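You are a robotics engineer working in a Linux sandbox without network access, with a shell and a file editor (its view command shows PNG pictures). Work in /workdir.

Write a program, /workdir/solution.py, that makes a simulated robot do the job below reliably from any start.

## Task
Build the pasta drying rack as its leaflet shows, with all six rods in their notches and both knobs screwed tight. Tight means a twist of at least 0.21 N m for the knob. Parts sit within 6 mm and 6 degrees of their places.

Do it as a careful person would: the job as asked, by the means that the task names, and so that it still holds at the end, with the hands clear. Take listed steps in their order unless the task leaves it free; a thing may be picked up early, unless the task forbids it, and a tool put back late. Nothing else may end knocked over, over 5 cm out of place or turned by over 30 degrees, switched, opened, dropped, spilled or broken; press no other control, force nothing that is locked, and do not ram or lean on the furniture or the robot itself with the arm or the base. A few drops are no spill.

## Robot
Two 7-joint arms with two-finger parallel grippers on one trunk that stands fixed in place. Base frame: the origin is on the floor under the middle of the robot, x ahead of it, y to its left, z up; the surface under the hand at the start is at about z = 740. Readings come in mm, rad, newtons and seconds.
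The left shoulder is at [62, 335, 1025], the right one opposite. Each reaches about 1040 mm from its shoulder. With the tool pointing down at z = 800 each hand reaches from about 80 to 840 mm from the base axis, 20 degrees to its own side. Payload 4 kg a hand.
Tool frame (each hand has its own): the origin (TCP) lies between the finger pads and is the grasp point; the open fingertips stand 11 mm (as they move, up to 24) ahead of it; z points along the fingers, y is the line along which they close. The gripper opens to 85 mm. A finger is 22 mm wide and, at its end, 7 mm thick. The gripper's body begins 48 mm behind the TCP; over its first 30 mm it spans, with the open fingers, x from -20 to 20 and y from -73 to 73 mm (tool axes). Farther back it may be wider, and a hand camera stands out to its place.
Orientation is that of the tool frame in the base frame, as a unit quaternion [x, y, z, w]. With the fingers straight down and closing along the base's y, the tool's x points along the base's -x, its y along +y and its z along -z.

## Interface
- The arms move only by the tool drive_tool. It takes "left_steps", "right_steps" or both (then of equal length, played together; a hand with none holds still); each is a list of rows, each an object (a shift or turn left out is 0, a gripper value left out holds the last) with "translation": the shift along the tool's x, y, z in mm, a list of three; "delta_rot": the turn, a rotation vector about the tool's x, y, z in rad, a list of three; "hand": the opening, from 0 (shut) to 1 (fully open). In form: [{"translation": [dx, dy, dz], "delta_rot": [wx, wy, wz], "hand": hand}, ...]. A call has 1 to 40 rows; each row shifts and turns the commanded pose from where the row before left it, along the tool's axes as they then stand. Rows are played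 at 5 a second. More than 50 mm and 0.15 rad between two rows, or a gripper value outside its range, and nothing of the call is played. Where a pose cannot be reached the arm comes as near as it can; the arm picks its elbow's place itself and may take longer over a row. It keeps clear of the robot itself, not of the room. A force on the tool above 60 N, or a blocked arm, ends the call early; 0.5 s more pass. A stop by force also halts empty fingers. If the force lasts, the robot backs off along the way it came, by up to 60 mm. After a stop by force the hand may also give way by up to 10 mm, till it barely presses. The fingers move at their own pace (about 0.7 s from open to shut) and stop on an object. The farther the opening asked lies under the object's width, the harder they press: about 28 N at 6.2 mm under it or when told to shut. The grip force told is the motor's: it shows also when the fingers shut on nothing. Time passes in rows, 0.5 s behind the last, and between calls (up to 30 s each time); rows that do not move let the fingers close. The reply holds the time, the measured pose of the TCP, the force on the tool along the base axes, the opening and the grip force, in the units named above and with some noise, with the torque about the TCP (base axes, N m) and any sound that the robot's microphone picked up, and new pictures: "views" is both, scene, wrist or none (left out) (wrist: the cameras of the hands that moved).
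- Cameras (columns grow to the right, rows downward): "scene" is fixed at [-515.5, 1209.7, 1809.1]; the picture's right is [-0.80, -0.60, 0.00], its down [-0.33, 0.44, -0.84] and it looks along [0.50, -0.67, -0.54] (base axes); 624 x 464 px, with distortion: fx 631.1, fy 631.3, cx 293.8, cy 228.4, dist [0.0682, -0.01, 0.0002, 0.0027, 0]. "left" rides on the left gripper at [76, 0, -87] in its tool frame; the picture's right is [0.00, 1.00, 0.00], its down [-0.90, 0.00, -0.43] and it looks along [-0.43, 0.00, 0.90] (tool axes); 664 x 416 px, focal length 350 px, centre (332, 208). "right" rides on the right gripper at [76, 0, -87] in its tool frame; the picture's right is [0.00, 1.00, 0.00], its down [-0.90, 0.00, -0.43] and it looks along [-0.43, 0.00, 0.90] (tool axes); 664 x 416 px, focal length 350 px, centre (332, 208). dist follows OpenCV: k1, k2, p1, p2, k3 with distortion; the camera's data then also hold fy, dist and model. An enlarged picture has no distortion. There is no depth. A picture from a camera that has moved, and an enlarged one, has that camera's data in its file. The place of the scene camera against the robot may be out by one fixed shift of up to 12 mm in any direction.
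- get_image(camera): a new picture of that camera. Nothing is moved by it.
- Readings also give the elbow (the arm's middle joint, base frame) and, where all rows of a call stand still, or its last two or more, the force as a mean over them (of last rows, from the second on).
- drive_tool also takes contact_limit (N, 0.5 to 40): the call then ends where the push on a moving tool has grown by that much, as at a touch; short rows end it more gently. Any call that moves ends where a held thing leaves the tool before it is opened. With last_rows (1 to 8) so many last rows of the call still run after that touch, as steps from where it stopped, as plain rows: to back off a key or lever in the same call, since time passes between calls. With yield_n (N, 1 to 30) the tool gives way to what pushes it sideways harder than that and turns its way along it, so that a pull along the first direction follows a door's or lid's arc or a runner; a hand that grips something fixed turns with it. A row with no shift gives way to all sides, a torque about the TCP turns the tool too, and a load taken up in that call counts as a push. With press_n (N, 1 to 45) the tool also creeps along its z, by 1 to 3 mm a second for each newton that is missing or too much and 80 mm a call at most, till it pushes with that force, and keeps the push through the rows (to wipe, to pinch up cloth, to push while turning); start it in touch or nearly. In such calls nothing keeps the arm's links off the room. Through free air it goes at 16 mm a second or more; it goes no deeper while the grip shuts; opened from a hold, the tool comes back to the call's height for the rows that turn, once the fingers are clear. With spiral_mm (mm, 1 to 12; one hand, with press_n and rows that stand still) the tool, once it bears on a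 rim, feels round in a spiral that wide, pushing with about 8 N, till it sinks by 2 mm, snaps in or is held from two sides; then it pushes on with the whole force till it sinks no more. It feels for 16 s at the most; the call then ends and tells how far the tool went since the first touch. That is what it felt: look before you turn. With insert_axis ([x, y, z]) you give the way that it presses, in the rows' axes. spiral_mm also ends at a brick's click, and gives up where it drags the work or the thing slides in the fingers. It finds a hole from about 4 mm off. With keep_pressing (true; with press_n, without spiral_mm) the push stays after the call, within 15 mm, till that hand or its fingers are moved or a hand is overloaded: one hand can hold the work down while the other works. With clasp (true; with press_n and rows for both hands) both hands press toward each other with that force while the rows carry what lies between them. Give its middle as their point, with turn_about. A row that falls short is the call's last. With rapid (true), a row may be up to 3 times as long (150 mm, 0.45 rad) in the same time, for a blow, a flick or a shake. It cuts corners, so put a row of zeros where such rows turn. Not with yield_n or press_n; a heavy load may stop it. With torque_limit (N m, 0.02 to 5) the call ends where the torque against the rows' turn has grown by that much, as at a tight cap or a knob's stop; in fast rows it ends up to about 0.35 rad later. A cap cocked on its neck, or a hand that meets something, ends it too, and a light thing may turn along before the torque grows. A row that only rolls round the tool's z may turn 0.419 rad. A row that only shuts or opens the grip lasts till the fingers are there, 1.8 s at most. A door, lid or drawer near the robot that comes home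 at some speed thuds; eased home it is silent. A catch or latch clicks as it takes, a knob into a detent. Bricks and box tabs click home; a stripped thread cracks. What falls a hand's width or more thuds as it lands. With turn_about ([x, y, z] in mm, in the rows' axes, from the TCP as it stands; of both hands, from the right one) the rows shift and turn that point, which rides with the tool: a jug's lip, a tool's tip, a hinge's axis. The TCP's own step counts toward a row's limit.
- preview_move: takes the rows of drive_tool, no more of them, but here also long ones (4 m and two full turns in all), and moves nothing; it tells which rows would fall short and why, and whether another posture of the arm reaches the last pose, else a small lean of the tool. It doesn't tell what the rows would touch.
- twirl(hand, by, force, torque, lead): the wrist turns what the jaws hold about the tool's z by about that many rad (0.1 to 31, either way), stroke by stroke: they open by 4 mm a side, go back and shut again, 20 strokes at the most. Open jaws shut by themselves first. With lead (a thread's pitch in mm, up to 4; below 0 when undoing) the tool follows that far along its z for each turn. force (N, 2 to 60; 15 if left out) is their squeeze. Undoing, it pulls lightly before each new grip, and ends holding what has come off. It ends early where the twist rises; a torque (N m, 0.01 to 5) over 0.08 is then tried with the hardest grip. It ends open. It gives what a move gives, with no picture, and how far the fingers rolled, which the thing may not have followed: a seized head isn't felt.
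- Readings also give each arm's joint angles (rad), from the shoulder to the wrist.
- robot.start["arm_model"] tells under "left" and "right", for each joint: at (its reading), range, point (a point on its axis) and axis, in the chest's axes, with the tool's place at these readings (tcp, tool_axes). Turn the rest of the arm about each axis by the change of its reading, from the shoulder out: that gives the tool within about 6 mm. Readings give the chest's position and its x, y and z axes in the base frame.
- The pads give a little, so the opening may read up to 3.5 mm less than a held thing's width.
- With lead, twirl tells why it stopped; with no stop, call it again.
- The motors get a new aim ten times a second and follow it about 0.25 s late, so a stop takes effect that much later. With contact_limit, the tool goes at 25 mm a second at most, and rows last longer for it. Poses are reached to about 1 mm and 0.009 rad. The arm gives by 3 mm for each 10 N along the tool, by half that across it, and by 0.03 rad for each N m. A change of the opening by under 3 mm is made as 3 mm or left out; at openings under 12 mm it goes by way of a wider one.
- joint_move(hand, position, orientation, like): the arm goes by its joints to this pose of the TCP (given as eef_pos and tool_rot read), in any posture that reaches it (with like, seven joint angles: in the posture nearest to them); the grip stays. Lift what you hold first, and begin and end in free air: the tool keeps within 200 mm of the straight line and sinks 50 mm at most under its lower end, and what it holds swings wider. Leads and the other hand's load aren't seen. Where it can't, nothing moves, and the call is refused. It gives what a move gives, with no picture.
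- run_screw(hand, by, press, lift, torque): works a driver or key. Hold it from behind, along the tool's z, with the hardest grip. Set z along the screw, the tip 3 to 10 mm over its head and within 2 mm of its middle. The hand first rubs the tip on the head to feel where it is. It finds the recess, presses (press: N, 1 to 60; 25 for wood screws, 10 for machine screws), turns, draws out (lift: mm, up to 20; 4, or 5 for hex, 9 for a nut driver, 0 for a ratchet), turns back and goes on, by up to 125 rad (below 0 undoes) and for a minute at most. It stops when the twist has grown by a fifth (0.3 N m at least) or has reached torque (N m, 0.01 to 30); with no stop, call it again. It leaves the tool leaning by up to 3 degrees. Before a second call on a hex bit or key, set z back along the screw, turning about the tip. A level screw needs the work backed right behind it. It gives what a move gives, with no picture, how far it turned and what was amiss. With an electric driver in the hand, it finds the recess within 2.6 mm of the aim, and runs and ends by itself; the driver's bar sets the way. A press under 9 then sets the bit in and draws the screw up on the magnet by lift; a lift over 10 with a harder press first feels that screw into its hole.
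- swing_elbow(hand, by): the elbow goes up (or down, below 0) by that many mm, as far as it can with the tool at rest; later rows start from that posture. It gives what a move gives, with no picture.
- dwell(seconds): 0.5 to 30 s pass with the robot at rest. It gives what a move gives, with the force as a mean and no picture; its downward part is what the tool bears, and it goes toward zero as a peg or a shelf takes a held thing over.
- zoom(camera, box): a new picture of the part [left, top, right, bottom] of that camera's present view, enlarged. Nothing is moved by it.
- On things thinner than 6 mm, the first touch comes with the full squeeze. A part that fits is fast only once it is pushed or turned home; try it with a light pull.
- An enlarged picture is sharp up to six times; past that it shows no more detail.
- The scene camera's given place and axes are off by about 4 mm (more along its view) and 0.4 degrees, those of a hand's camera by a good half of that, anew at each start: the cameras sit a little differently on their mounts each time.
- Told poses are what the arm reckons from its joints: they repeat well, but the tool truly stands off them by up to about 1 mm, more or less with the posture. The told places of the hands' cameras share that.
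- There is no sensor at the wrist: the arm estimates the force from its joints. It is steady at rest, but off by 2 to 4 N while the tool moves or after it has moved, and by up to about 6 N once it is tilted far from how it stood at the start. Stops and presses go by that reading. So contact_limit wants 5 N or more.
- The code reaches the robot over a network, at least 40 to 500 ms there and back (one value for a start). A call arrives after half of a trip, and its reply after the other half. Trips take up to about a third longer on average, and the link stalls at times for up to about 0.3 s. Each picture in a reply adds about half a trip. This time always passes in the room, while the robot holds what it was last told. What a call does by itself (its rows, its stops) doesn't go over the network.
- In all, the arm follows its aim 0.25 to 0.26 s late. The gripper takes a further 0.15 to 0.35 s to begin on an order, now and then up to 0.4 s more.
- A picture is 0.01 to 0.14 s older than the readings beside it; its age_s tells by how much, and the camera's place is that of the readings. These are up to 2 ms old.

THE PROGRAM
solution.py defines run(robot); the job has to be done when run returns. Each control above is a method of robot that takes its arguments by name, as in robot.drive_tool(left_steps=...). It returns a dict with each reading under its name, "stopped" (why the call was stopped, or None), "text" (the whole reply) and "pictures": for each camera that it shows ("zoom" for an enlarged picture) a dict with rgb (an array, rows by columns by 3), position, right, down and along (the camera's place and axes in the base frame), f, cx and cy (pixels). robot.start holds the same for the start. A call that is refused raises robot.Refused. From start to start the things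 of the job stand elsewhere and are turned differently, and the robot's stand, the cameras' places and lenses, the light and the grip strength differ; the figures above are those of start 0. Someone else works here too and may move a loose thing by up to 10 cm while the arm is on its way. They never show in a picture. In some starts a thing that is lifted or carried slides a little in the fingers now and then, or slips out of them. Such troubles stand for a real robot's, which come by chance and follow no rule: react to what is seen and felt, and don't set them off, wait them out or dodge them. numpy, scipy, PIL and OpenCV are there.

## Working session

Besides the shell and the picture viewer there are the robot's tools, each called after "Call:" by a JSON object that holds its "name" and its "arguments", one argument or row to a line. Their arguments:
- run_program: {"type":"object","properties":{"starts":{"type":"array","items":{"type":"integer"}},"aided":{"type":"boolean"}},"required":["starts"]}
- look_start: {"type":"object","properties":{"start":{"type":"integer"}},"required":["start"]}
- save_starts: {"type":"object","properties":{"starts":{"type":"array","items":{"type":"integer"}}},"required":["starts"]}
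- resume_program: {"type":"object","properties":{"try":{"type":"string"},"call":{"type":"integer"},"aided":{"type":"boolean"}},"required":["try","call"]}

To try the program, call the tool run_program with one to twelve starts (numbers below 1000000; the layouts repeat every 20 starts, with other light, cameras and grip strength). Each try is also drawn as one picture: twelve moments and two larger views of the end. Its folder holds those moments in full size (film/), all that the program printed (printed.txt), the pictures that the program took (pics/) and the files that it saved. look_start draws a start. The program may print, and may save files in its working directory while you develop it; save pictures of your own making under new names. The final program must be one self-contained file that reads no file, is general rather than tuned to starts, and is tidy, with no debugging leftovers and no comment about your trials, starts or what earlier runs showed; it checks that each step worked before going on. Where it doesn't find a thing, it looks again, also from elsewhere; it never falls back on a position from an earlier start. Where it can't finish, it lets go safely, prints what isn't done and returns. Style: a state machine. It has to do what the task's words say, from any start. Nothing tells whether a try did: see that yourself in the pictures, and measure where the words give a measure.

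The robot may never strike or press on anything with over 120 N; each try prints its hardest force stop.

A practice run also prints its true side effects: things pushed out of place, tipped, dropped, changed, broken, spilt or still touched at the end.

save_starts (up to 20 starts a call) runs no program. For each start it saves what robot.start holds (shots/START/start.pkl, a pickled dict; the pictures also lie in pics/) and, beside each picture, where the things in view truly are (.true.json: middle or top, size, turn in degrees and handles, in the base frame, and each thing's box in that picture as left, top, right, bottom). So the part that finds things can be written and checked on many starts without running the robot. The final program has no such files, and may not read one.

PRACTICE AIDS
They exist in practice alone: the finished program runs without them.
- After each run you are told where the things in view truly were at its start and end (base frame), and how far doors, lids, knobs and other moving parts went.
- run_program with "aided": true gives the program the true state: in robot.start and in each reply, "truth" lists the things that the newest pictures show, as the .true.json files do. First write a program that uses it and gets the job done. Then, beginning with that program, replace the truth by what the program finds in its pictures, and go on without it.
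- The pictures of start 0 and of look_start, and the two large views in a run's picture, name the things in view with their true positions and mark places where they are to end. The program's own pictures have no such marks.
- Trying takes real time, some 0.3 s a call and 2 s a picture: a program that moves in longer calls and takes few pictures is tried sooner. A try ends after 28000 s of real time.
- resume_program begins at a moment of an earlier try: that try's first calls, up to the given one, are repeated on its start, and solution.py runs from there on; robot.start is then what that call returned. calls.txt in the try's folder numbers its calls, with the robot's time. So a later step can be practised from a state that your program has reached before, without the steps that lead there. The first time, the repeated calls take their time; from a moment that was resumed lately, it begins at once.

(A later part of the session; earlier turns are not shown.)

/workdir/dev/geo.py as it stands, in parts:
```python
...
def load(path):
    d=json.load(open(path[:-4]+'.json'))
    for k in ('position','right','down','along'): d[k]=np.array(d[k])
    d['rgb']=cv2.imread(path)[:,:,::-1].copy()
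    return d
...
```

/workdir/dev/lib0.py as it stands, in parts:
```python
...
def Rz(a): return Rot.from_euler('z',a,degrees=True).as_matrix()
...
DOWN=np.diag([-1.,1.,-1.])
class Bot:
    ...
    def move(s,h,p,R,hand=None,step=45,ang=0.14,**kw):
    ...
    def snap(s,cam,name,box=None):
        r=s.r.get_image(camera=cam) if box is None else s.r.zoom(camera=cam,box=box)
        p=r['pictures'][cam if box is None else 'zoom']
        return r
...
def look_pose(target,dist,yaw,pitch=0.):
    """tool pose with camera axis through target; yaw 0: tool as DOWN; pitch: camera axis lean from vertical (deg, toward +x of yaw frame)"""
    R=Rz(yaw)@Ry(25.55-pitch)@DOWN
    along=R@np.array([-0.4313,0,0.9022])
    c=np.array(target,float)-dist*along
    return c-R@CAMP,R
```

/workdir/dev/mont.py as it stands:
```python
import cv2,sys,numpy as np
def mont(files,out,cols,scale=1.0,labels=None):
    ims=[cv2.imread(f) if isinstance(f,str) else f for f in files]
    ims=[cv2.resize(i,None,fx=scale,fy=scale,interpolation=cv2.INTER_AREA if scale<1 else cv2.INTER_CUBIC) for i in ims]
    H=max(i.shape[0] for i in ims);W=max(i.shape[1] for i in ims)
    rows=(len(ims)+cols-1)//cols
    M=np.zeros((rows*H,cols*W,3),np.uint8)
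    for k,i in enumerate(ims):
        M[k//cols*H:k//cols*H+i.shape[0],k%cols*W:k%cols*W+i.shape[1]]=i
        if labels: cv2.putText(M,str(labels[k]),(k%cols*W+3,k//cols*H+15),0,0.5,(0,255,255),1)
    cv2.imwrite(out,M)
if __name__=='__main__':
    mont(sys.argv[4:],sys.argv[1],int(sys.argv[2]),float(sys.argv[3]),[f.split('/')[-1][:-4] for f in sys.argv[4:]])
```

```bash
cd /workdir
cat > dev/p1_geometry.py <<'E'
import itertools

import cv2
import numpy as np
from scipy.ndimage import gaussian_filter1d, maximum_filter, maximum_filter1d
from scipy.spatial.transform import Rotation

# ----------------------------------------------------------------------------
# Poses: 4 x 4 matrices, millimetres
# ----------------------------------------------------------------------------

UP = np.array([0.0, 0.0, 1.0])


def frame(rot=np.eye(3), pos=(0, 0, 0)):
    pose = np.eye(4)
    pose[:3, :3], pose[:3, 3] = rot, pos
    return pose


def shift(x=0.0, y=0.0, z=0.0):
    return frame(pos=(x, y, z))


def turn(axis, degrees):
    return frame(Rotation.from_euler(axis, degrees, degrees=True).as_matrix())


def twist(six):
    return frame(Rotation.from_rotvec(six[3:]).as_matrix(), six[:3])


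def untwist(pose):
    return np.r_[pose[:3, 3], Rotation.from_matrix(pose[:3, :3]).as_rotvec()]


def inv(pose):
    return frame(pose[:3, :3].T, -pose[:3, :3].T @ pose[:3, 3])


def apply(pose, points):
    return np.asarray(points, float) @ pose[:3, :3].T + pose[:3, 3]


def norm(vectors):
    return np.linalg.norm(vectors, axis=-1)


def unit(vectors):
    vectors = np.asarray(vectors, float)
    return vectors / (norm(vectors)[..., None] + 1e-12)


def heading(vector):
    return np.degrees(np.arctan2(vector[1], vector[0]))


def angle(a, b):
    return np.degrees(np.arccos(np.clip(unit(a) @ unit(b), -1, 1)))


def gap(a, b):
    """Distance (mm) and angle (degrees) between two poses."""
    six = untwist(inv(a) @ b)
    return norm(six[:3]), np.degrees(norm(six[3:]))


def spread(mm, degrees):
    """Standard deviations of a pose along and about its own axes."""
    return np.r_[np.broadcast_to(mm, 3), np.radians(np.broadcast_to(degrees, 3))].astype(float)


# ----------------------------------------------------------------------------
# Shapes of the parts
# ----------------------------------------------------------------------------

class Shape:
    """Solids (which hide and collide) and edges (which show in pictures) of a rigid thing."""

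    def __init__(self, name):
        self.name = name
        self.boxes, self.drums, self.edges, self.walls = [], [], [], []

    def outline(self, polygon, z):
        corners = [(x, y, z) for x, y in polygon]
        self.edges += zip(corners, corners[1:] + corners[:1])
        return self

    def solid(self, lo, hi):
        self.boxes.append((lo, hi))
        return self

    def block(self, width, length, z0, z1, x=0.0):
        """A box with all of its edges."""
        polygon = rectangle(width - 2 * BEVEL, length - 2 * BEVEL, x)
        self.outline(polygon, z0 + BEVEL).outline(polygon, z1 - BEVEL)
        self.edges += [((a, b, z0), (a, b, z1)) for a, b in polygon]
        return self.solid((x - width / 2, -length / 2, z0), (x + width / 2, length / 2, z1))

    def drum(self, polygon, z0, z1):
        """A round body about z; its flank shows only where it turns away from the camera."""
        self.walls.append((np.array(polygon), z0, z1))
        self.drums.append((norm(polygon).min(), z0, z1))
        return self.outline(polygon, z0).outline(polygon, z1)


def rectangle(width, length, x=0.0):
    return [(x + a * width / 2, b * length / 2) for a, b in ((-1, -1), (1, -1), (1, 1), (-1, 1))]


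def circle(radius, count=24, lobes=0.0):
    turns = np.arange(count) * 2 * np.pi / count
    radii = radius - lobes * (1 - np.cos(8 * turns)) / 2
    return list(zip(radii * np.cos(turns), radii * np.sin(turns)))


BEVEL = 0.2
SOCKET_X = 115.0
NOTCH_Y = (-96.0, -62.0, -28.0, 28.0, 62.0, 96.0)


def base_shape():
    """Origin in the middle of the sockets' top plane, x from socket to socket."""
    shape = Shape("base").block(280, 170, -54, -40)
    for x in (-SOCKET_X, SOCKET_X):
        shape.block(41, 59, -40, 0, x).outline(rectangle(20, 31, x), 0)
    return shape


def post_shape():
    """Origin in the middle of the whole length, z toward the stud."""
    return Shape("post").block(18, 28, -112, 68).block(12, 20, 68, 97).drum(circle(2.8, 12), 97, 112)


def arm_shape():
    """Origin in the middle, y along the arm, the notches on top and open toward +x."""
    shape = Shape("arm").solid((-13, -112, -11), (13, 112, -1)).solid((-13, -112, -1), (-5, 112, 11))
    x, y, z = 13 - BEVEL, 112 - BEVEL, 11 - BEVEL
    comb, start = [(-x, y), (-x, -y), (x, -y)], -112
    for mid in NOTCH_Y:
        a, b = mid - 6.8, mid + 6.8
        comb += [(x, a), (-4.8, a), (-4.8, b), (x, b)]
        shape.edges += [((x, a, z), (x, a, -1)), ((x, a, -1), (x, b, -1)), ((x, b, -1), (x, b, z))]
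        shape.solid((-5, start, -1), (13, a, 11))
        start = b
    shape.solid((-5, start, -1), (13, 112, 11)).outline(comb + [(x, y)], z).outline(rectangle(2 * x, 2 * y), -z)
    shape.edges += [((a, b, -z), (a, b, z)) for a, b in rectangle(2 * x, 2 * y)]
    return shape.outline(rectangle(13.2, 21.2), z).outline(rectangle(13.2, 21.2), -z)


def keeper_shape():
    shape = Shape("keeper").block(26, 224, -5, 5)
    return shape.outline(rectangle(13.2, 21.2), 5 - BEVEL).outline(rectangle(13.2, 21.2), BEVEL - 5)


def rod_shape():
    return Shape("rod").drum(circle(6), -118, 118)


def knob_shape():
    """Origin in the middle, z toward the lobed head, x through a lobe."""
    shape = Shape("knob").drum(circle(16, 48, 1.5), -4, 8.5).drum(circle(13), -10, -4)
    shape.drums.append((13.2, 8.5, 10))
    return shape.outline(circle(14.8, 48, 1.4), 10).outline(circle(3.2, 12), 10).outline(circle(3.4, 12), -10)


def finger_shape(width):
    """The fingers at this opening, in the tool's frame, a little larger than they are."""
    shape, half, tip = Shape("fingers"), width / 2, fingertip(width)
    for side in (-1, 1):
        for x, inner, outer, z0, z1 in ((12.5, half - 1.0, half + 9, tip - 40, tip + 1.5),
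                                        (15, half - 1.0, half + 28, tip - 70, tip - 33),
                                        (21, 0, 75, -80, tip - 58)):
            y0, y1 = sorted((side * inner, side * outer))
            shape.solid((-x, y0, z0), (x, y1, z1))
    return shape


def fingertip(width):
    """How far the fingertips stand ahead of the TCP: they swing forward as they close."""
    return float(np.interp(width, (0, 20, 40, 60, 75, 85), (24.3, 23.8, 22.0, 18.6, 14.6, 11.0)))


BASE, POST, ARM, KEEPER, ROD, KNOB = (
    base_shape(), post_shape(), arm_shape(), keeper_shape(), rod_shape(), knob_shape())


def hidden(shape, pose, eye, points, margin=0.45):
    """Which of the points does this shape hide from the eye?"""
    back = inv(pose)
    origin, ends = apply(back, eye), apply(back, points)
    ray = ends - origin
    ray[np.abs(ray) < 1e-9] = 1e-9
    result = np.zeros(len(points), bool)
    for lo, hi in shape.boxes:
        a, b = (np.add(lo, margin) - origin) / ray, (np.subtract(hi, margin) - origin) / ray
        enter, leave = np.minimum(a, b).max(1), np.maximum(a, b).min(1)
        result |= (enter < leave) & (enter < 1) & (leave > 0)
    for radius, z0, z1 in shape.drums:
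        a, b = (z0 + margin - origin[2]) / ray[:, 2], (z1 - margin - origin[2]) / ray[:, 2]
        enter, leave = np.maximum(np.minimum(a, b), 0), np.minimum(np.maximum(a, b), 1)
        nearest = np.clip(-(ray[:, :2] @ origin[:2]) / norm(ray[:, :2]) ** 2, enter, leave)
        result |= (enter < leave) & (norm(origin[:2] + nearest[:, None] * ray[:, :2]) < radius - margin)
    return result


def edge_points(shape, eye, pitch):
    """Points on the edges and contours as seen from the eye (own frame), their directions and shares of edge."""
    edges = list(shape.edges)
    for polygon, z0, z1 in shape.walls:
        side = np.roll(polygon, -1, 0) - polygon
        facing = ((eye[:2] - polygon) * np.c_[side[:, 1], -side[:, 0]]).sum(1) > 0
        edges += [((x, y, z0), (x, y, z1)) for x, y in polygon[facing != np.roll(facing, 1)]]
    starts, ends = np.array(edges, float).transpose(1, 0, 2)
    length = norm(ends - starts)
    count = np.ceil(length / pitch).astype(int)
    which = np.repeat(np.arange(len(count)), count)
    part = (np.arange(len(which)) - np.repeat(np.cumsum(count) - count, count) + 0.5) / count[which]
    along = (ends - starts)[which]
    return starts[which] + part[:, None] * along, unit(along), (length / count)[which]
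E
cat > dev/p2_vision.py <<'E'


# ----------------------------------------------------------------------------
# Fitting a shape to the edges in pictures
# ----------------------------------------------------------------------------

class View:
    """One picture of a hand's camera, with the poses of the camera and the tool."""

    def __init__(self, picture, camera, tool, width):
        self.rgb = picture["rgb"]
        self.focal, self.centre = picture["f"], np.array([picture["cx"], picture["cy"]])
        self.camera, self.tool, self.width = camera, tool, width
        self.size = np.array(self.rgb.shape[1::-1])
        self.tones = np.log(cv2.GaussianBlur(self.rgb.astype(np.float32), (0, 0), 0.7) + 20)

    def project(self, points):
        """Pixels and depths of points of the base frame."""
        local = apply(inv(self.camera), points)
        depth = np.maximum(local[..., 2], 1e-3)
        return self.centre + self.focal * local[..., :2] / depth[..., None], depth

    def sample(self, image, pixels):
        grid = (pixels - 0.5).astype(np.float32).reshape(len(pixels), -1, 2)
        values = cv2.remap(image, grid, None, cv2.INTER_LINEAR, borderMode=cv2.BORDER_REPLICATE)
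        return values.reshape(pixels.shape[:-1] + image.shape[2:])

    def sees(self, points, screens=()):
        """Which points lie in the picture, hidden by neither the fingers nor the screens (shape, pose)?"""
        pixels, depth = self.project(points)
        seen = (depth > 30) & (pixels > 3).all(-1) & (pixels < self.size - 3).all(-1)
        for shape, pose in [(finger_shape(self.width), self.tool), *screens]:
            seen[seen] = ~hidden(shape, pose, self.camera[:3, 3], points[seen])
        return seen


class Traces:
    """Edge strength across each visible piece of edge of a shape, and how the piece moves with the pose."""

    STEP = 0.75

    def __init__(self, view, shape, pose, reach, screens=()):
        eye = view.camera[:3, 3]
        local, direction, length = edge_points(shape, apply(inv(pose), eye), 4.0)
        points = apply(pose, local)
        pixels, depth = view.project(points)
        tangent = view.project(apply(pose, local + direction * length[:, None]))[0] - pixels
        keep = view.sees(points, [(shape, pose), *screens]) & (norm(tangent) * depth / view.focal > 0.3 * length)
        self.count = keep.sum()
        if self.count == 0:
            return
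        self.points, local, pixels, tangent = points[keep], local[keep], pixels[keep], tangent[keep]
        self.scale = depth[keep] / view.focal
        self.weight = norm(tangent) * self.scale / 4.0
        normal = unit(tangent)[:, ::-1] * (1, -1)
        self.half = int(np.clip(reach / np.median(self.scale) / self.STEP, 5, 110)) + 2
        across = np.arange(-self.half, self.half + 1) * self.STEP
        along = np.linspace(-0.4, 0.4, 5)
        grid = (pixels[:, None, None] + across[None, :, None, None] * normal[:, None, None]
                + along[None, None, :, None] * tangent[:, None, None])
        profile = view.sample(view.tones, grid).mean(2)
        slope = norm(gaussian_filter1d(profile, 0.9, axis=1, order=1, mode="nearest")) / self.STEP
        self.find_peaks(slope)
        offset = (pixels - view.centre) / view.focal
        self.push = np.c_[normal, -(normal * offset).sum(1)] @ view.camera[:3, :3].T
        own = self.push @ pose[:3, :3]
        self.jacobian = np.c_[own, np.cross(local, own)]

    def find_peaks(self, slope, keep=5):
        left, mid, right = slope[:, :-2], slope[:, 1:-1], slope[:, 2:]
        peak = (mid > left) & (mid >= right)
        strength = np.where(peak, mid ** 2 / (mid ** 2 + EDGE_SLOPE ** 2) + 0.3 * np.minimum(mid, 0.3), 0)
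        place = np.arange(1 - self.half, self.half) + 0.5 * (left - right) / np.minimum(left - 2 * mid + right, -1e-9)
        best = np.argsort(-strength, 1)[:, :keep + self.half // 12]
        self.strength = np.take_along_axis(strength, best, 1)
        self.place = np.take_along_axis(np.where(peak, place, 0), best, 1) * self.STEP * self.scale[:, None]


EDGE_SLOPE = 0.045


class Evidence:
    """The traces of one shape in several views, taken together."""

    def __init__(self, views, shape, pose, reach, screens=()):
        self.traces = [Traces(view, shape, pose, reach, screens) for view in views]
        found = [trace for trace in self.traces if trace.count]
        self.count = sum(trace.count for trace in found)
        if not found:
            return
        most = max(trace.place.shape[1] for trace in found)
        for name in ("place", "strength"):
            setattr(self, name, np.vstack([np.pad(getattr(t, name), ((0, 0), (0, most - t.place.shape[1])))
                                           for t in found]))
        for name in ("weight", "scale", "jacobian"):
            setattr(self, name, np.concatenate([getattr(trace, name) for trace in found]))

    def match(self, moved, slack):
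        """Where the picture's edge is for each piece (mm across it), and how surely."""
        width = np.hypot(slack, 0.6 * self.scale)
        belief = self.strength * np.exp(-0.5 * ((self.place - moved[:, None]) / width[:, None]) ** 2)
        total = belief.sum(1) + 1e-9
        return (belief * self.place).sum(1) / total, total / (total + 0.25), belief.max(1)

    def search(self, deviation, reach):
        """The best shift of the pose on a grid over the three most uncertain directions that show."""
        motion = self.jacobian * deviation
        power, axes = np.linalg.eigh(motion.T @ (motion * self.weight[:, None]) / self.weight.sum())
        extent = 2 * np.sqrt(np.maximum(power[-3:], 1e-9))
        pitch = max(0.35, 0.5 * np.median(self.scale), (np.prod(2 * np.maximum(extent, 0.3)) / 6000) ** (1 / 3))
        grid = np.array(list(itertools.product(
            *[np.arange(-(e // pitch), e // pitch + 1) * pitch * 2 / e for e in extent])))
        bins = np.arange(-2 * reach, 2 * reach, pitch / 3)
        width = np.hypot(pitch, 0.5 * self.scale)[:, None, None]
        table = (self.strength[:, :, None] * np.exp(-0.5 * ((self.place[:, :, None] - bins) / width) ** 2)).max(1)
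        table *= (self.weight * rarity(self.jacobian, self.weight, deviation))[:, None]
        index = np.clip(np.rint((motion @ axes[:, -3:] @ grid.T - bins[0]) * 3 / pitch), 0, len(bins) - 1)
        score = np.take_along_axis(table, index.astype(int), 1).sum(0)
        return deviation * (axes[:, -3:] @ grid[np.argmax(score * (1 - 0.01 * norm(grid) ** 2))]), pitch


def rarity(jacobian, weight, deviation):
    """More say for the few pieces of edge, such as the ends of a bar, that alone fix some direction."""
    motion = jacobian * deviation
    normal = motion.T @ (motion * weight[:, None]) / weight.sum() + 0.02 * np.eye(6)
    lever = (motion @ np.linalg.inv(normal) * motion).sum(1)
    return np.clip(lever / max(np.median(lever), 1e-9), 1, 5)


class Fit:
    """The pose of a shape that agrees best with the views, given a guess and its deviation."""

    def __init__(self, views, shape, guess, deviation, screens=()):
        self.shape, self.pose, self.support, self.length = shape, guess, 0.0, 0.0
        extent = np.abs(np.array(shape.edges)).max((0, 1))
        reach = float(np.clip(2 * norm(np.r_[deviation[:3], np.cross(np.diag(extent), deviation[3:]).ravel()]) / 1.5,
                              2.0, 24.0))
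        for stage in range(3):
            evidence = Evidence(views, shape, self.pose, reach if stage == 0 else 2.0, screens)
            if evidence.count < 8:
                return
            step, slack = evidence.search(deviation, reach) if stage == 0 else (np.zeros(6), 0.6 / stage)
            drift = untwist(inv(guess) @ self.pose)
            for width in np.geomspace(max(slack, 0.25) * 1.3, 0.25, 6):
                target, belief, best = evidence.match(evidence.jacobian @ step, width)
                weight = evidence.weight * belief / (0.5 ** 2 + evidence.scale ** 2)
                self.information = evidence.jacobian.T @ (evidence.jacobian * weight[:, None])
                step = np.linalg.solve(self.information + np.diag(deviation ** -2.0),
                                       evidence.jacobian.T @ (weight * target) - drift / deviation ** 2)
            self.pose = self.pose @ twist(step)
        best = evidence.match(evidence.jacobian @ step, 0.4)[2]
        say = evidence.weight * rarity(evidence.jacobian, evidence.weight, spread(1.0, 0.6))
        self.support = float(np.minimum(best, 1) @ say / say.sum())
        self.length = 4.0 * evidence.weight.sum()
E
cat > dev/dbg.py <<'E'
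import pickle,sys,glob,json
def overlay(view,items,out=None,scale=1,screens=(),gamma=0.75):
    im=cv2.resize(view.rgb[:,:,::-1],None,fx=scale,fy=scale,interpolation=cv2.INTER_CUBIC)
    im=(255*(im/255.)**gamma).astype(np.uint8)
    for k,(shape,pose) in enumerate(items):
        l,_,_=edge_points(shape,apply(inv(pose),view.camera[:3,3]),max(1.0,5*np.median(view.project(pose[None,:3,3])[1])/view.focal/scale))
        P=apply(pose,l); P=P[view.sees(P,list(items)+list(screens))]
        for u in view.project(P)[0]*scale-0.5:
            cv2.circle(im,(int(u[0]*16),int(u[1]*16)),8,[(0,255,0),(255,255,0),(255,0,255),(0,255,255)][k%4],-1,cv2.LINE_AA,4)
    if out: cv2.imwrite(out,im)
    return im
def told_camera(p):
    u,_,vt=np.linalg.svd(np.c_[p['right'],p['down'],p['along']]); return frame(u@vt,p['position'])
def show(T):
    return '%s %s'%(np.round(T[:3,3],2).tolist(),np.round(Rotation.from_matrix(T[:3,:3]).as_euler('ZYX',degrees=True),2).tolist())
np.set_printoptions(precision=2,suppress=True,linewidth=200)
E
cat dev/lib0.py > solution.py; cat >> solution.py <<'E'
def run(robot):
    b=Bot(robot); D=[]
    T={}
    for t in robot.start['truth']: T.setdefault(t['name'],[]).append(t)
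    def S(h,tag,s=1,cx=332,cy=208):
        b.last=robot.dwell(seconds=0.5)
        r=b.snap(h,'',None if s==1 else [cx-332/s,cy-208/s,cx+332/s,cy+208/s])
        p=list(r['pictures'].values())[0]
        D.append(dict(h=h,tag=tag,pic=p,pos=b.last[h+'_eef_pos'],rot=b.last[h+'_tool_rot'],width=b.last[h+'_grip_width'],q=b.last[h+'_joint angles']))
    c=np.array(T['rack base'][0]['centre']); 
    for yaw,pitch,d in [(0,10,330),(45,20,300),(90,10,330),(135,-10,300),(180,10,330),(225,20,300),(180,35,250),(90,35,250),(0,30,250),(0,0,220)]:
        p,R=look_pose(c+[0,0,20],d,yaw,pitch)
        b.move('left',p,R); S('left','base',1,332,180)
        S('left','base',1.6,332,170)
    for name,k in (('post',0),('notched arm',0)):
        c=np.array(T[name][k]['centre'])
        for yaw,pitch,d in [(0,10,300),(90,0,230),(90,35,230),(60,-20,230),(120,20,230)]:
            p,R=look_pose(c,d,yaw,pitch)
            b.move('left',p,R); S('left',name,1.4,332,190)
    for w in (0.75,0.5,0.3,0.15,0.0):
        robot.drive_tool(left_steps=[{'hand':w}]); S('left','fingers')
    b.move('left',[400,450,1050],Rz(90)@DOWN)
    c=np.array(T['keeper strip'][0]['centre'])
    for yaw,pitch,d in [(0,0,230),(0,35,230),(90,10,300),(180,20,230)]:
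        p,R=look_pose(c,d,yaw,pitch)
        b.move('right',p,R); S('right','keeper',1.4,332,190)
    pickle.dump((D,robot.start['truth']),open('views.pkl','wb'))
E
```

```text
(no output)
```

Call:
{"name": "run_program", "arguments": {
  "starts": [7,4],
  "aided": true
}}

```text
start 7: the program ran to its end; ended at 106 s after 108 calls; force stops 0; side effects: none; picture: runs/007_start7/film.png
truly, at the start (base frame, mm): rack base middle [432.0, 129.0, 767.0], turned -94.0 degrees; post middle [437.0, 346.0, 764.0], turned 89.0 degrees; notched arm middle [442.0, 476.0, 761.0], turned -91.0 degrees; keeper strip middle [487.0, -195.0, 763.0], turned 178.0 degrees; post middle [438.0, 408.0, 764.0], turned 89.0 degrees; notched arm middle [383.0, 559.0, 761.0], turned 111.0 degrees; keeper strip middle [532.0, -197.0, 763.0], turned 178.0 degrees; rod middle [258.0, -189.0, 764.0], turned -92.0 degrees; rod middle [295.0, -190.0, 764.0], turned -92.0 degrees; rod middle [332.0, -191.0, 764.0], turned -92.0 degrees; rod middle [369.0, -192.0, 764.0], turned -92.0 degrees; rod middle [406.0, -193.0, 764.0], turned -92.0 degrees; rod middle [443.0, -194.0, 764.0], turned -92.0 degrees; knob middle [287.0, 303.0, 755.0], turned -180.0 degrees; knob middle [250.0, 452.0, 760.0], turned -17.0 degrees; pasta rack leaflet middle [719.0, 215.0, 873.0], turned -82.0 degrees
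truly, at the end (base frame, mm): rack base middle [432.0, 129.0, 767.0], turned -94.0 degrees; post middle [437.0, 346.0, 764.0], turned 89.0 degrees; notched arm middle [442.0, 476.0, 761.0], turned -91.0 degrees; keeper strip middle [487.0, -195.0, 763.0], turned 178.0 degrees; post middle [438.0, 408.0, 764.0], turned 89.0 degrees; notched arm middle [383.0, 559.0, 761.0], turned 111.0 degrees; keeper strip middle [532.0, -197.0, 763.0], turned 178.0 degrees; rod middle [258.0, -189.0, 764.0], turned -92.0 degrees; rod middle [295.0, -190.0, 764.0], turned -92.0 degrees; rod middle [332.0, -191.0, 764.0], turned -92.0 degrees; rod middle [369.0, -192.0, 764.0], turned -92.0 degrees; rod middle [406.0, -193.0, 764.0], turned -92.0 degrees; rod middle [443.0, -194.0, 764.0], turned -92.0 degrees; knob middle [287.0, 303.0, 755.0], turned -180.0 degrees; knob middle [250.0, 452.0, 760.0], turned -17.0 degrees; rod board middle [399.0, -193.0, 753.0], turned -92.0 degrees
3] stop None t 41.1 q [-0.117, 1.054, -1.103, 1.253, 0.557, 1.625, 2.238] F [0.3, -1.0, -1.6]
left move [435. 346. 955.] err [0.2 0.  0.6] [-0.001  0.003 -0.004] stop None t 45.3 q [-0.73, 0.799, -1.271, 1.597, 0.62, 1.555, 2.517] F [1.0, -1.2, 1.1]
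left move [437. 377. 883.] err [0.5 1.1 0.6] [-0.001  0.004  0.006] stop None t 49.4 q [-1.072, 0.738, -0.976, 1.862, 0.201, 0.922, 1.646] F [0.0, 0.3, -0.1]
left move [437. 303. 879.] err [-0.3 -0.1 -0.7] [-0.003 -0.004  0.003] stop None t 52.1 q [-0.262, 0.492, -0.632, 1.955, 0.564, 0.911, 0.869] F [0.5, -0.9, -0.3]
left move [472. 406. 865.] err [0.  0.8 1.1] [0.003 0.003 0.003] stop None t 55.6 q [-0.923, 1.204, -1.063, 1.267, 0.316, 1.588, 2.058] F [1.0, 0.7, 0.4]
left move [443. 336. 886.] err [0.3 0.3 0.1] [ 0.005 -0.003  0.001] stop None t 59.1 q [-0.618, 0.466, -0.71, 1.981, 0.304, 0.77, 0.798] F [1.9, 0.2, -1.4]
left move [440. 476. 952.] err [-0.9  0.   0.2] [-0.004  0.003 -0.003] stop None t 63.8 q [-0.942, 0.826, -1.211, 1.51, 0.693, 1.606, 2.817] F [-0.9, 0.4, -0.1]
left move [442. 507. 880.] err [0.3 0.6 0.2] [ 0.002 -0.    -0.001] stop None t 68.0 q [-1.203, 0.852, -0.915, 1.602, 0.258, 1.159, 1.868] F [0.7, -1.4, 0.6]
left move [442. 433. 876.] err [-0.1  0.2  0.6] [ 0.    -0.001  0.006] stop None t 70.7 q [-0.607, 0.506, -0.649, 1.951, 0.62, 0.874, 1.161] F [0.8, -0.9, -0.9]
left move [477. 536. 862.] err [ 0.2 -0.   1.2] [-0.005  0.004 -0.003] stop None t 74.1 q [-0.941, 1.265, -0.923, 0.888, 0.339, 1.869, 2.328] F [0.7, -1.5, -1.2]
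left move [448. 466. 883.] err [-0.9  0.2 -0.2] [-0.006 -0.001  0.   ] stop None t 77.6 q [-0.881, 0.525, -0.661, 1.881, 0.3, 0.826, 1.134] F [1.5, -1.0, -0.4]
left move [ 400.  450. 1050.] err [0.9 0.2 0.3] [0.001 0.001 0.001] stop None t 92.0 q [-1.089, 0.241, -0.93, 1.674, 0.201, 1.326, 1.693] F [0.1, 0.4, 0.4]
right move [ 518. -195.  882.] err [-0.5 -0.2 -0.3] [-0.001 -0.002  0.004] stop None t 93.7 q [0.562, 0.958, 0.759, 1.161, -0.56, 1.691, -2.981] F [-0.5, -0.9, 0.6]
right move [ 444. -195.  878.] err [-0.6 -0.8  0.5] [-0.002  0.001  0.002] stop None t 96.4 q [1.196, 0.583, 1.169, 2.077, -0.759, 0.782, -2.735] F [1.4, 1.1, 0.5]
right move [ 487. -197.  954.] err [ 0.4 -0.5  0.4] [-0.002  0.002 -0.005] stop None t 100.5 q [0.983, 0.585, 0.836, 1.574, -0.168, 1.216, -1.738] F [-0.2, 1.6, -1.3]
right move [ 498. -195.  885.] err [ 0.3 -0.3  0.6] [-0.     0.001  0.006] stop None t 104.7 q [0.494, 0.478, 0.255, 1.813, -0.131, 0.775, -0.176] F [0.6, 0.3, -0.2]

start 4: the program ran to its end; ended at 108 s after 108 calls; force stops 0; side effects: none; picture: runs/007_start4/film.png
truly, at the start (base frame, mm): rack base middle [386.0, 133.0, 767.0], turned 163.0 degrees; post middle [431.0, 362.0, 764.0], turned 88.0 degrees; notched arm middle [438.0, 492.0, 761.0], turned -92.0 degrees; keeper strip middle [506.0, -185.0, 763.0], turned 180.0 degrees; post middle [433.0, 424.0, 764.0], turned 88.0 degrees; notched arm middle [348.0, 594.0, 761.0], turned 92.0 degrees; keeper strip middle [551.0, -185.0, 763.0], turned 180.0 degrees; rod middle [277.0, -184.0, 764.0], turned -90.0 degrees; rod middle [314.0, -184.0, 764.0], turned -90.0 degrees; rod middle [351.0, -184.0, 764.0], turned -90.0 degrees; rod middle [388.0, -184.0, 764.0], turned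 -90.0 degrees; rod middle [425.0, -184.0, 764.0], turned -90.0 degrees; rod middle [462.0, -184.0, 764.0], turned -90.0 degrees; knob middle [285.0, 399.0, 760.0], turned 25.0 degrees; knob middle [235.0, 311.0, 755.0], turned -170.0 degrees; pasta rack leaflet middle [742.0, 143.0, 873.0], turned -79.0 degrees
truly, at the end (base frame, mm): rack base middle [386.0, 133.0, 767.0], turned 163.0 degrees; post middle [431.0, 362.0, 764.0], turned 88.0 degrees; notched arm middle [438.0, 492.0, 761.0], turned -92.0 degrees; keeper strip middle [506.0, -185.0, 763.0], turned 180.0 degrees; post middle [433.0, 424.0, 764.0], turned 88.0 degrees; notched arm middle [348.0, 594.0, 761.0], turned 92.0 degrees; keeper strip middle [551.0, -185.0, 763.0], turned 180.0 degrees; rod middle [277.0, -184.0, 764.0], turned -90.0 degrees; rod middle [314.0, -184.0, 764.0], turned -90.0 degrees; rod middle [351.0, -184.0, 764.0], turned -90.0 degrees; rod middle [388.0, -184.0, 764.0], turned -90.0 degrees; rod middle [425.0, -184.0, 764.0], turned -90.0 degrees; rod middle [462.0, -184.0, 764.0], turned -90.0 degrees; knob middle [285.0, 399.0, 760.0], turned 25.0 degrees; knob middle [235.0, 311.0, 755.0], turned -170.0 degrees; rod board middle [418.0, -184.0, 753.0], turned -90.0 degrees
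q [-0.222, 1.234, -1.515, 1.44, 0.801, 1.717, 1.899] F [0.5, 0.9, -1.1]
left move [429. 362. 955.] err [ 0.7  1.6 -0.5] [-0.008  0.005 -0.003] stop None t 46.9 q [-0.808, 1.042, -1.616, 1.614, 0.836, 1.763, 2.3] F [0.9, -0.3, -1.4]
left move [431. 393. 883.] err [ 0.  -0.2  0.3] [ 0.002 -0.    -0.001] stop None t 51.0 q [-1.237, 1.009, -1.37, 1.854, 0.611, 1.086, 1.276] F [1.1, 0.9, -0.9]
left move [431. 319. 879.] err [-0.3  0.1 -0.6] [0.002 0.006 0.001] stop None t 53.8 q [-0.545, 0.648, -1.054, 1.969, 0.824, 1.082, 0.639] F [-0.9, 0.3, -1.8]
left move [466. 422. 865.] err [-0.4  0.8  0.5] [-0.008  0.    -0.001] stop None t 57.2 q [-1.007, 1.344, -1.325, 1.264, 0.524, 1.674, 1.909] F [0.7, -0.2, -0.2]
left move [437. 352. 886.] err [-0.3  0.1 -0.5] [0.007 0.001 0.001] stop None t 60.8 q [-0.866, 0.599, -1.058, 1.988, 0.581, 0.862, 0.564] F [-0.2, 0.7, -0.3]
left move [436. 492. 952.] err [-0.7 -0.1  1.2] [ 0.002  0.003 -0.002] stop None t 65.6 q [-1.012, 1.026, -1.522, 1.501, 0.901, 1.805, 2.655] F [-1.3, 0.4, 0.0]
left move [438. 523. 880.] err [ 0.  -0.3 -0. ] [-0.002  0.001 -0.005] stop None t 69.8 q [-1.342, 1.066, -1.281, 1.58, 0.59, 1.297, 1.604] F [1.2, 1.7, 0.0]
left move [438. 449. 876.] err [0.2 0.6 0. ] [-0.001  0.001  0.   ] stop None t 72.6 q [-0.883, 0.665, -1.052, 1.951, 0.883, 1.044, 0.956] F [-0.2, 1.8, -0.1]
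left move [473. 552. 862.] err [-0.7 -0.7  0.7] [ 0.001  0.001 -0.   ] stop None t 76.2 q [-0.995, 1.379, -1.225, 0.843, 0.583, 1.972, 2.213] F [1.6, 1.3, 1.3]
left move [444. 482. 883.] err [-0.   1.  -0.3] [ 0.    -0.003  0.005] stop None t 79.8 q [-1.136, 0.702, -1.061, 1.855, 0.63, 0.962, 0.862] F [0.0, 1.2, -0.3]
left move [ 400.  450. 1050.] err [-0.8 -0.5  0.3] [-0.003  0.003  0.003] stop None t 94.6 q [-1.332, 0.478, -1.468, 1.677, 0.487, 1.428, 1.368] F [0.1, 1.1, -0.6]
right move [ 537. -185.  882.] err [ 0.8 -1.6  0.9] [ 0.002 -0.004 -0.002] stop None t 97.1 q [-0.012, 1.005, -0.602, 1.009, 0.307, 1.656, 2.648] F [-1.0, 3.4, 0.0]
right move [ 463. -185.  878.] err [ 0.5  1.4 -2.1] [-0.002  0.005  0.   ] stop None t 100.7 q [-0.072, 0.496, -0.641, 1.969, 0.597, 0.696, 2.204] F [1.3, 1.2, 2.6]
right move [ 506. -187.  954.] err [ -8.3   0.6 -13.4] [ 0.013  0.057 -0.262] stop None t 105.1 q [-0.188, 1.274, -1.834, 1.511, 1.312, 2.051, 3.063] F [0.1, 1.1, 0.6]
right move [ 517. -185.  885.] err [-19.7  -1.5  55.8] [ 0.243 -0.124 -1.813] stop None t 107.1 q [-0.188, 1.272, -1.833, 1.511, 1.312, 2.051, 3.061] F [0.2, 1.2, 0.4]
```

```bash
cd /workdir; ls runs/007_start7; cat > dev/t1.py <<'E'
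for f in ('p1_geometry','p2_vision','dbg'): exec(open(f'dev/{f}.py').read())
sys.path.insert(0,'dev'); from mont import mont
import time
def truepose(t):
    c=np.array(t['centre']); n=t['name']
    if n=='rack base': return BASE,shift(c[0],c[1],794)@turn('z',t['yaw'])
    if n=='post': return POST,shift(*c)@turn('z',t['yaw'])@turn('x',90)
    if n=='notched arm': return ARM,shift(*c)@turn('z',t['yaw'])
    if n=='keeper strip': return KEEPER,shift(*c)@turn('z',t['yaw'])
def getviews(run):
    D,T=pickle.load(open(run+'/views.pkl','rb'))
    V={}
    for d in D:
        tool=frame(Rotation.from_quat(d['rot']).as_matrix(),d['pos'])
        v=View(d['pic'],told_camera(d['pic']),tool,d['width']); v.q=d['q']
        V.setdefault(d['tag'],[]).append(v)
    TT={}
    for t in T: TT.setdefault(t['name'],t)
    return V,TT
if __name__=='__main__':
  V,TT=getviews('runs/007_start7')
  ims=[]
  for tag,name in (('base','rack base'),('post','post'),('notched arm','notched arm'),('keeper','keeper strip')):
    sh,T=truepose(TT[name]); print(tag,show(T))
    for k,v in enumerate(V[tag]):
        t=time.time(); f=Fit([v],sh,T,spread(3,1.5))
        print('  ',k,untwist(inv(T)@f.pose)*[1,1,1,57.3,57.3,57.3],'%.2f %d %.2fs'%(f.support,f.length,time.time()-t))
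        if (tag=='base' and k in(13,19)) or (tag!='base' and k==(2 if tag!='keeper' else 1)): ims.append(overlay(v,[(sh,f.pose)],scale=1.5))
  ims.append(overlay(V['fingers'][2],[],scale=1.5))
  mont(ims,'dev/m1.png',2)
E
python3 dev/t1.py
```

```text
calls.txt
film
film.png
pics
printed.txt
solution.py
views.pkl
base [432.0, 129.0, 794.0] [-94.0, 0.0, 0.0]
   0 [ 0.05 -0.88 -2.46  0.65 -0.49 -0.41] 0.67 1543 0.12s
   1 [ 0.02 -1.   -3.28  0.82 -0.49 -0.39] 0.69 1546 0.10s
   2 [ 0.24 -0.52 -3.3   1.29 -0.61 -0.4 ] 0.70 1582 0.08s
   3 [ 0.3  -0.37 -2.29  0.86  0.37 -0.18] 0.74 1241 0.06s
   4 [ 1.17  0.2  -1.    0.35 -0.64 -0.33] 0.73 1516 0.06s
   5 [ 0.98  0.2  -1.08  0.33 -0.66 -0.37] 0.84 1051 0.05s
   6 [ 1.73  1.49 -1.08  0.75 -0.34 -0.37] 0.72 1507 0.07s
   7 [ 2.2   1.42 -0.81  0.6  -0.26 -0.24] 0.73 1170 0.06s
   8 [ 0.62  1.74 -2.05  0.16 -0.66 -0.37] 0.70 1548 0.06s
   9 [ 0.88  1.75 -2.66 -0.32 -0.33 -0.36] 0.69 1556 0.07s
   10 [ 1.2   1.44 -0.72  0.04  0.08 -0.37] 0.71 1574 0.07s
   11 [ 1.12  1.2  -1.19  0.01 -0.31 -0.33] 0.77 1254 0.06s
   12 [ 1.24 -0.7  -0.8  -0.01 -0.19 -0.28] 0.70 1815 0.09s
   13 [ 0.98 -0.88 -0.25  0.39 -0.2  -0.26] 0.69 1777 0.08s
   14 [ 0.05 -0.22 -1.01  0.06 -0.13 -0.37] 0.68 1187 0.07s
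   15 [ 0.22 -0.44 -0.71  0.    0.32 -0.18] 0.82 656 0.05s
   16 [-0.03  0.96 -3.96  1.26 -0.44 -0.44] 0.60 1818 0.13s
   17 [ 0.48 -0.13 -2.98  1.2  -0.29 -0.28] 0.65 1820 0.10s
   18 [ 0.95 -0.91 -1.77  0.16 -0.34 -0.37] 0.67 1394 0.08s
   19 [-0.45 -0.8  -0.09  0.27 -0.49 -0.34] 0.71 1022 0.05s
post [437.0, 346.0, 764.0] [89.0, 0.0, 90.0]
   0 [-0.02 -4.38 -0.27  0.39 -0.29  0.24] 0.89 507 0.03s
   1 [-1.61 -3.83  0.06  0.55 -0.29  0.33] 0.92 541 0.04s
   2 [ 0.56 -4.33 -0.24  0.26 -0.08  0.7 ] 0.94 743 0.04s
   3 [-2.24 -2.79 -1.38  0.02 -0.21 -0.47] 0.93 649 0.04s
   4 [-0.76 -4.05  0.01  0.33 -0.12  0.15] 0.93 663 0.04s
notched arm [442.0, 476.0, 761.0] [-91.0, 0.0, 0.0]
   0 [ 0.35 -0.04 -3.56 -0.33 -0.54 -0.34] 0.85 863 0.07s
   1 [ 1.82  0.81 -3.48 -0.05 -0.14 -0.36] 0.88 878 0.08s
   2 [-0.73  0.73 -4.14 -0.01  0.16 -0.25] 0.87 1149 0.11s
   3 [ 2.48 -0.41 -3.11 -0.03  0.03 -0.28] 0.93 976 0.11s
   4 [ 0.77  0.93 -4.06  0.06 -0.74 -0.25] 0.95 1029 0.10s
keeper [487.0, -195.0, 763.0] [178.0, 0.0, 0.0]
   0 [ 2.9   0.78 -3.43  0.36  0.06  0.66] 0.96 577 0.04s
   1 [ 0.52  0.78 -4.48  0.39 -0.6   0.52] 0.98 792 0.05s
   2 [-0.03  2.61 -3.89  0.22  0.01  0.59] 0.97 567 0.05s
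   3 [-0.8   0.15 -4.04  0.05 -0.01  0.63] 0.95 797 0.05s
```

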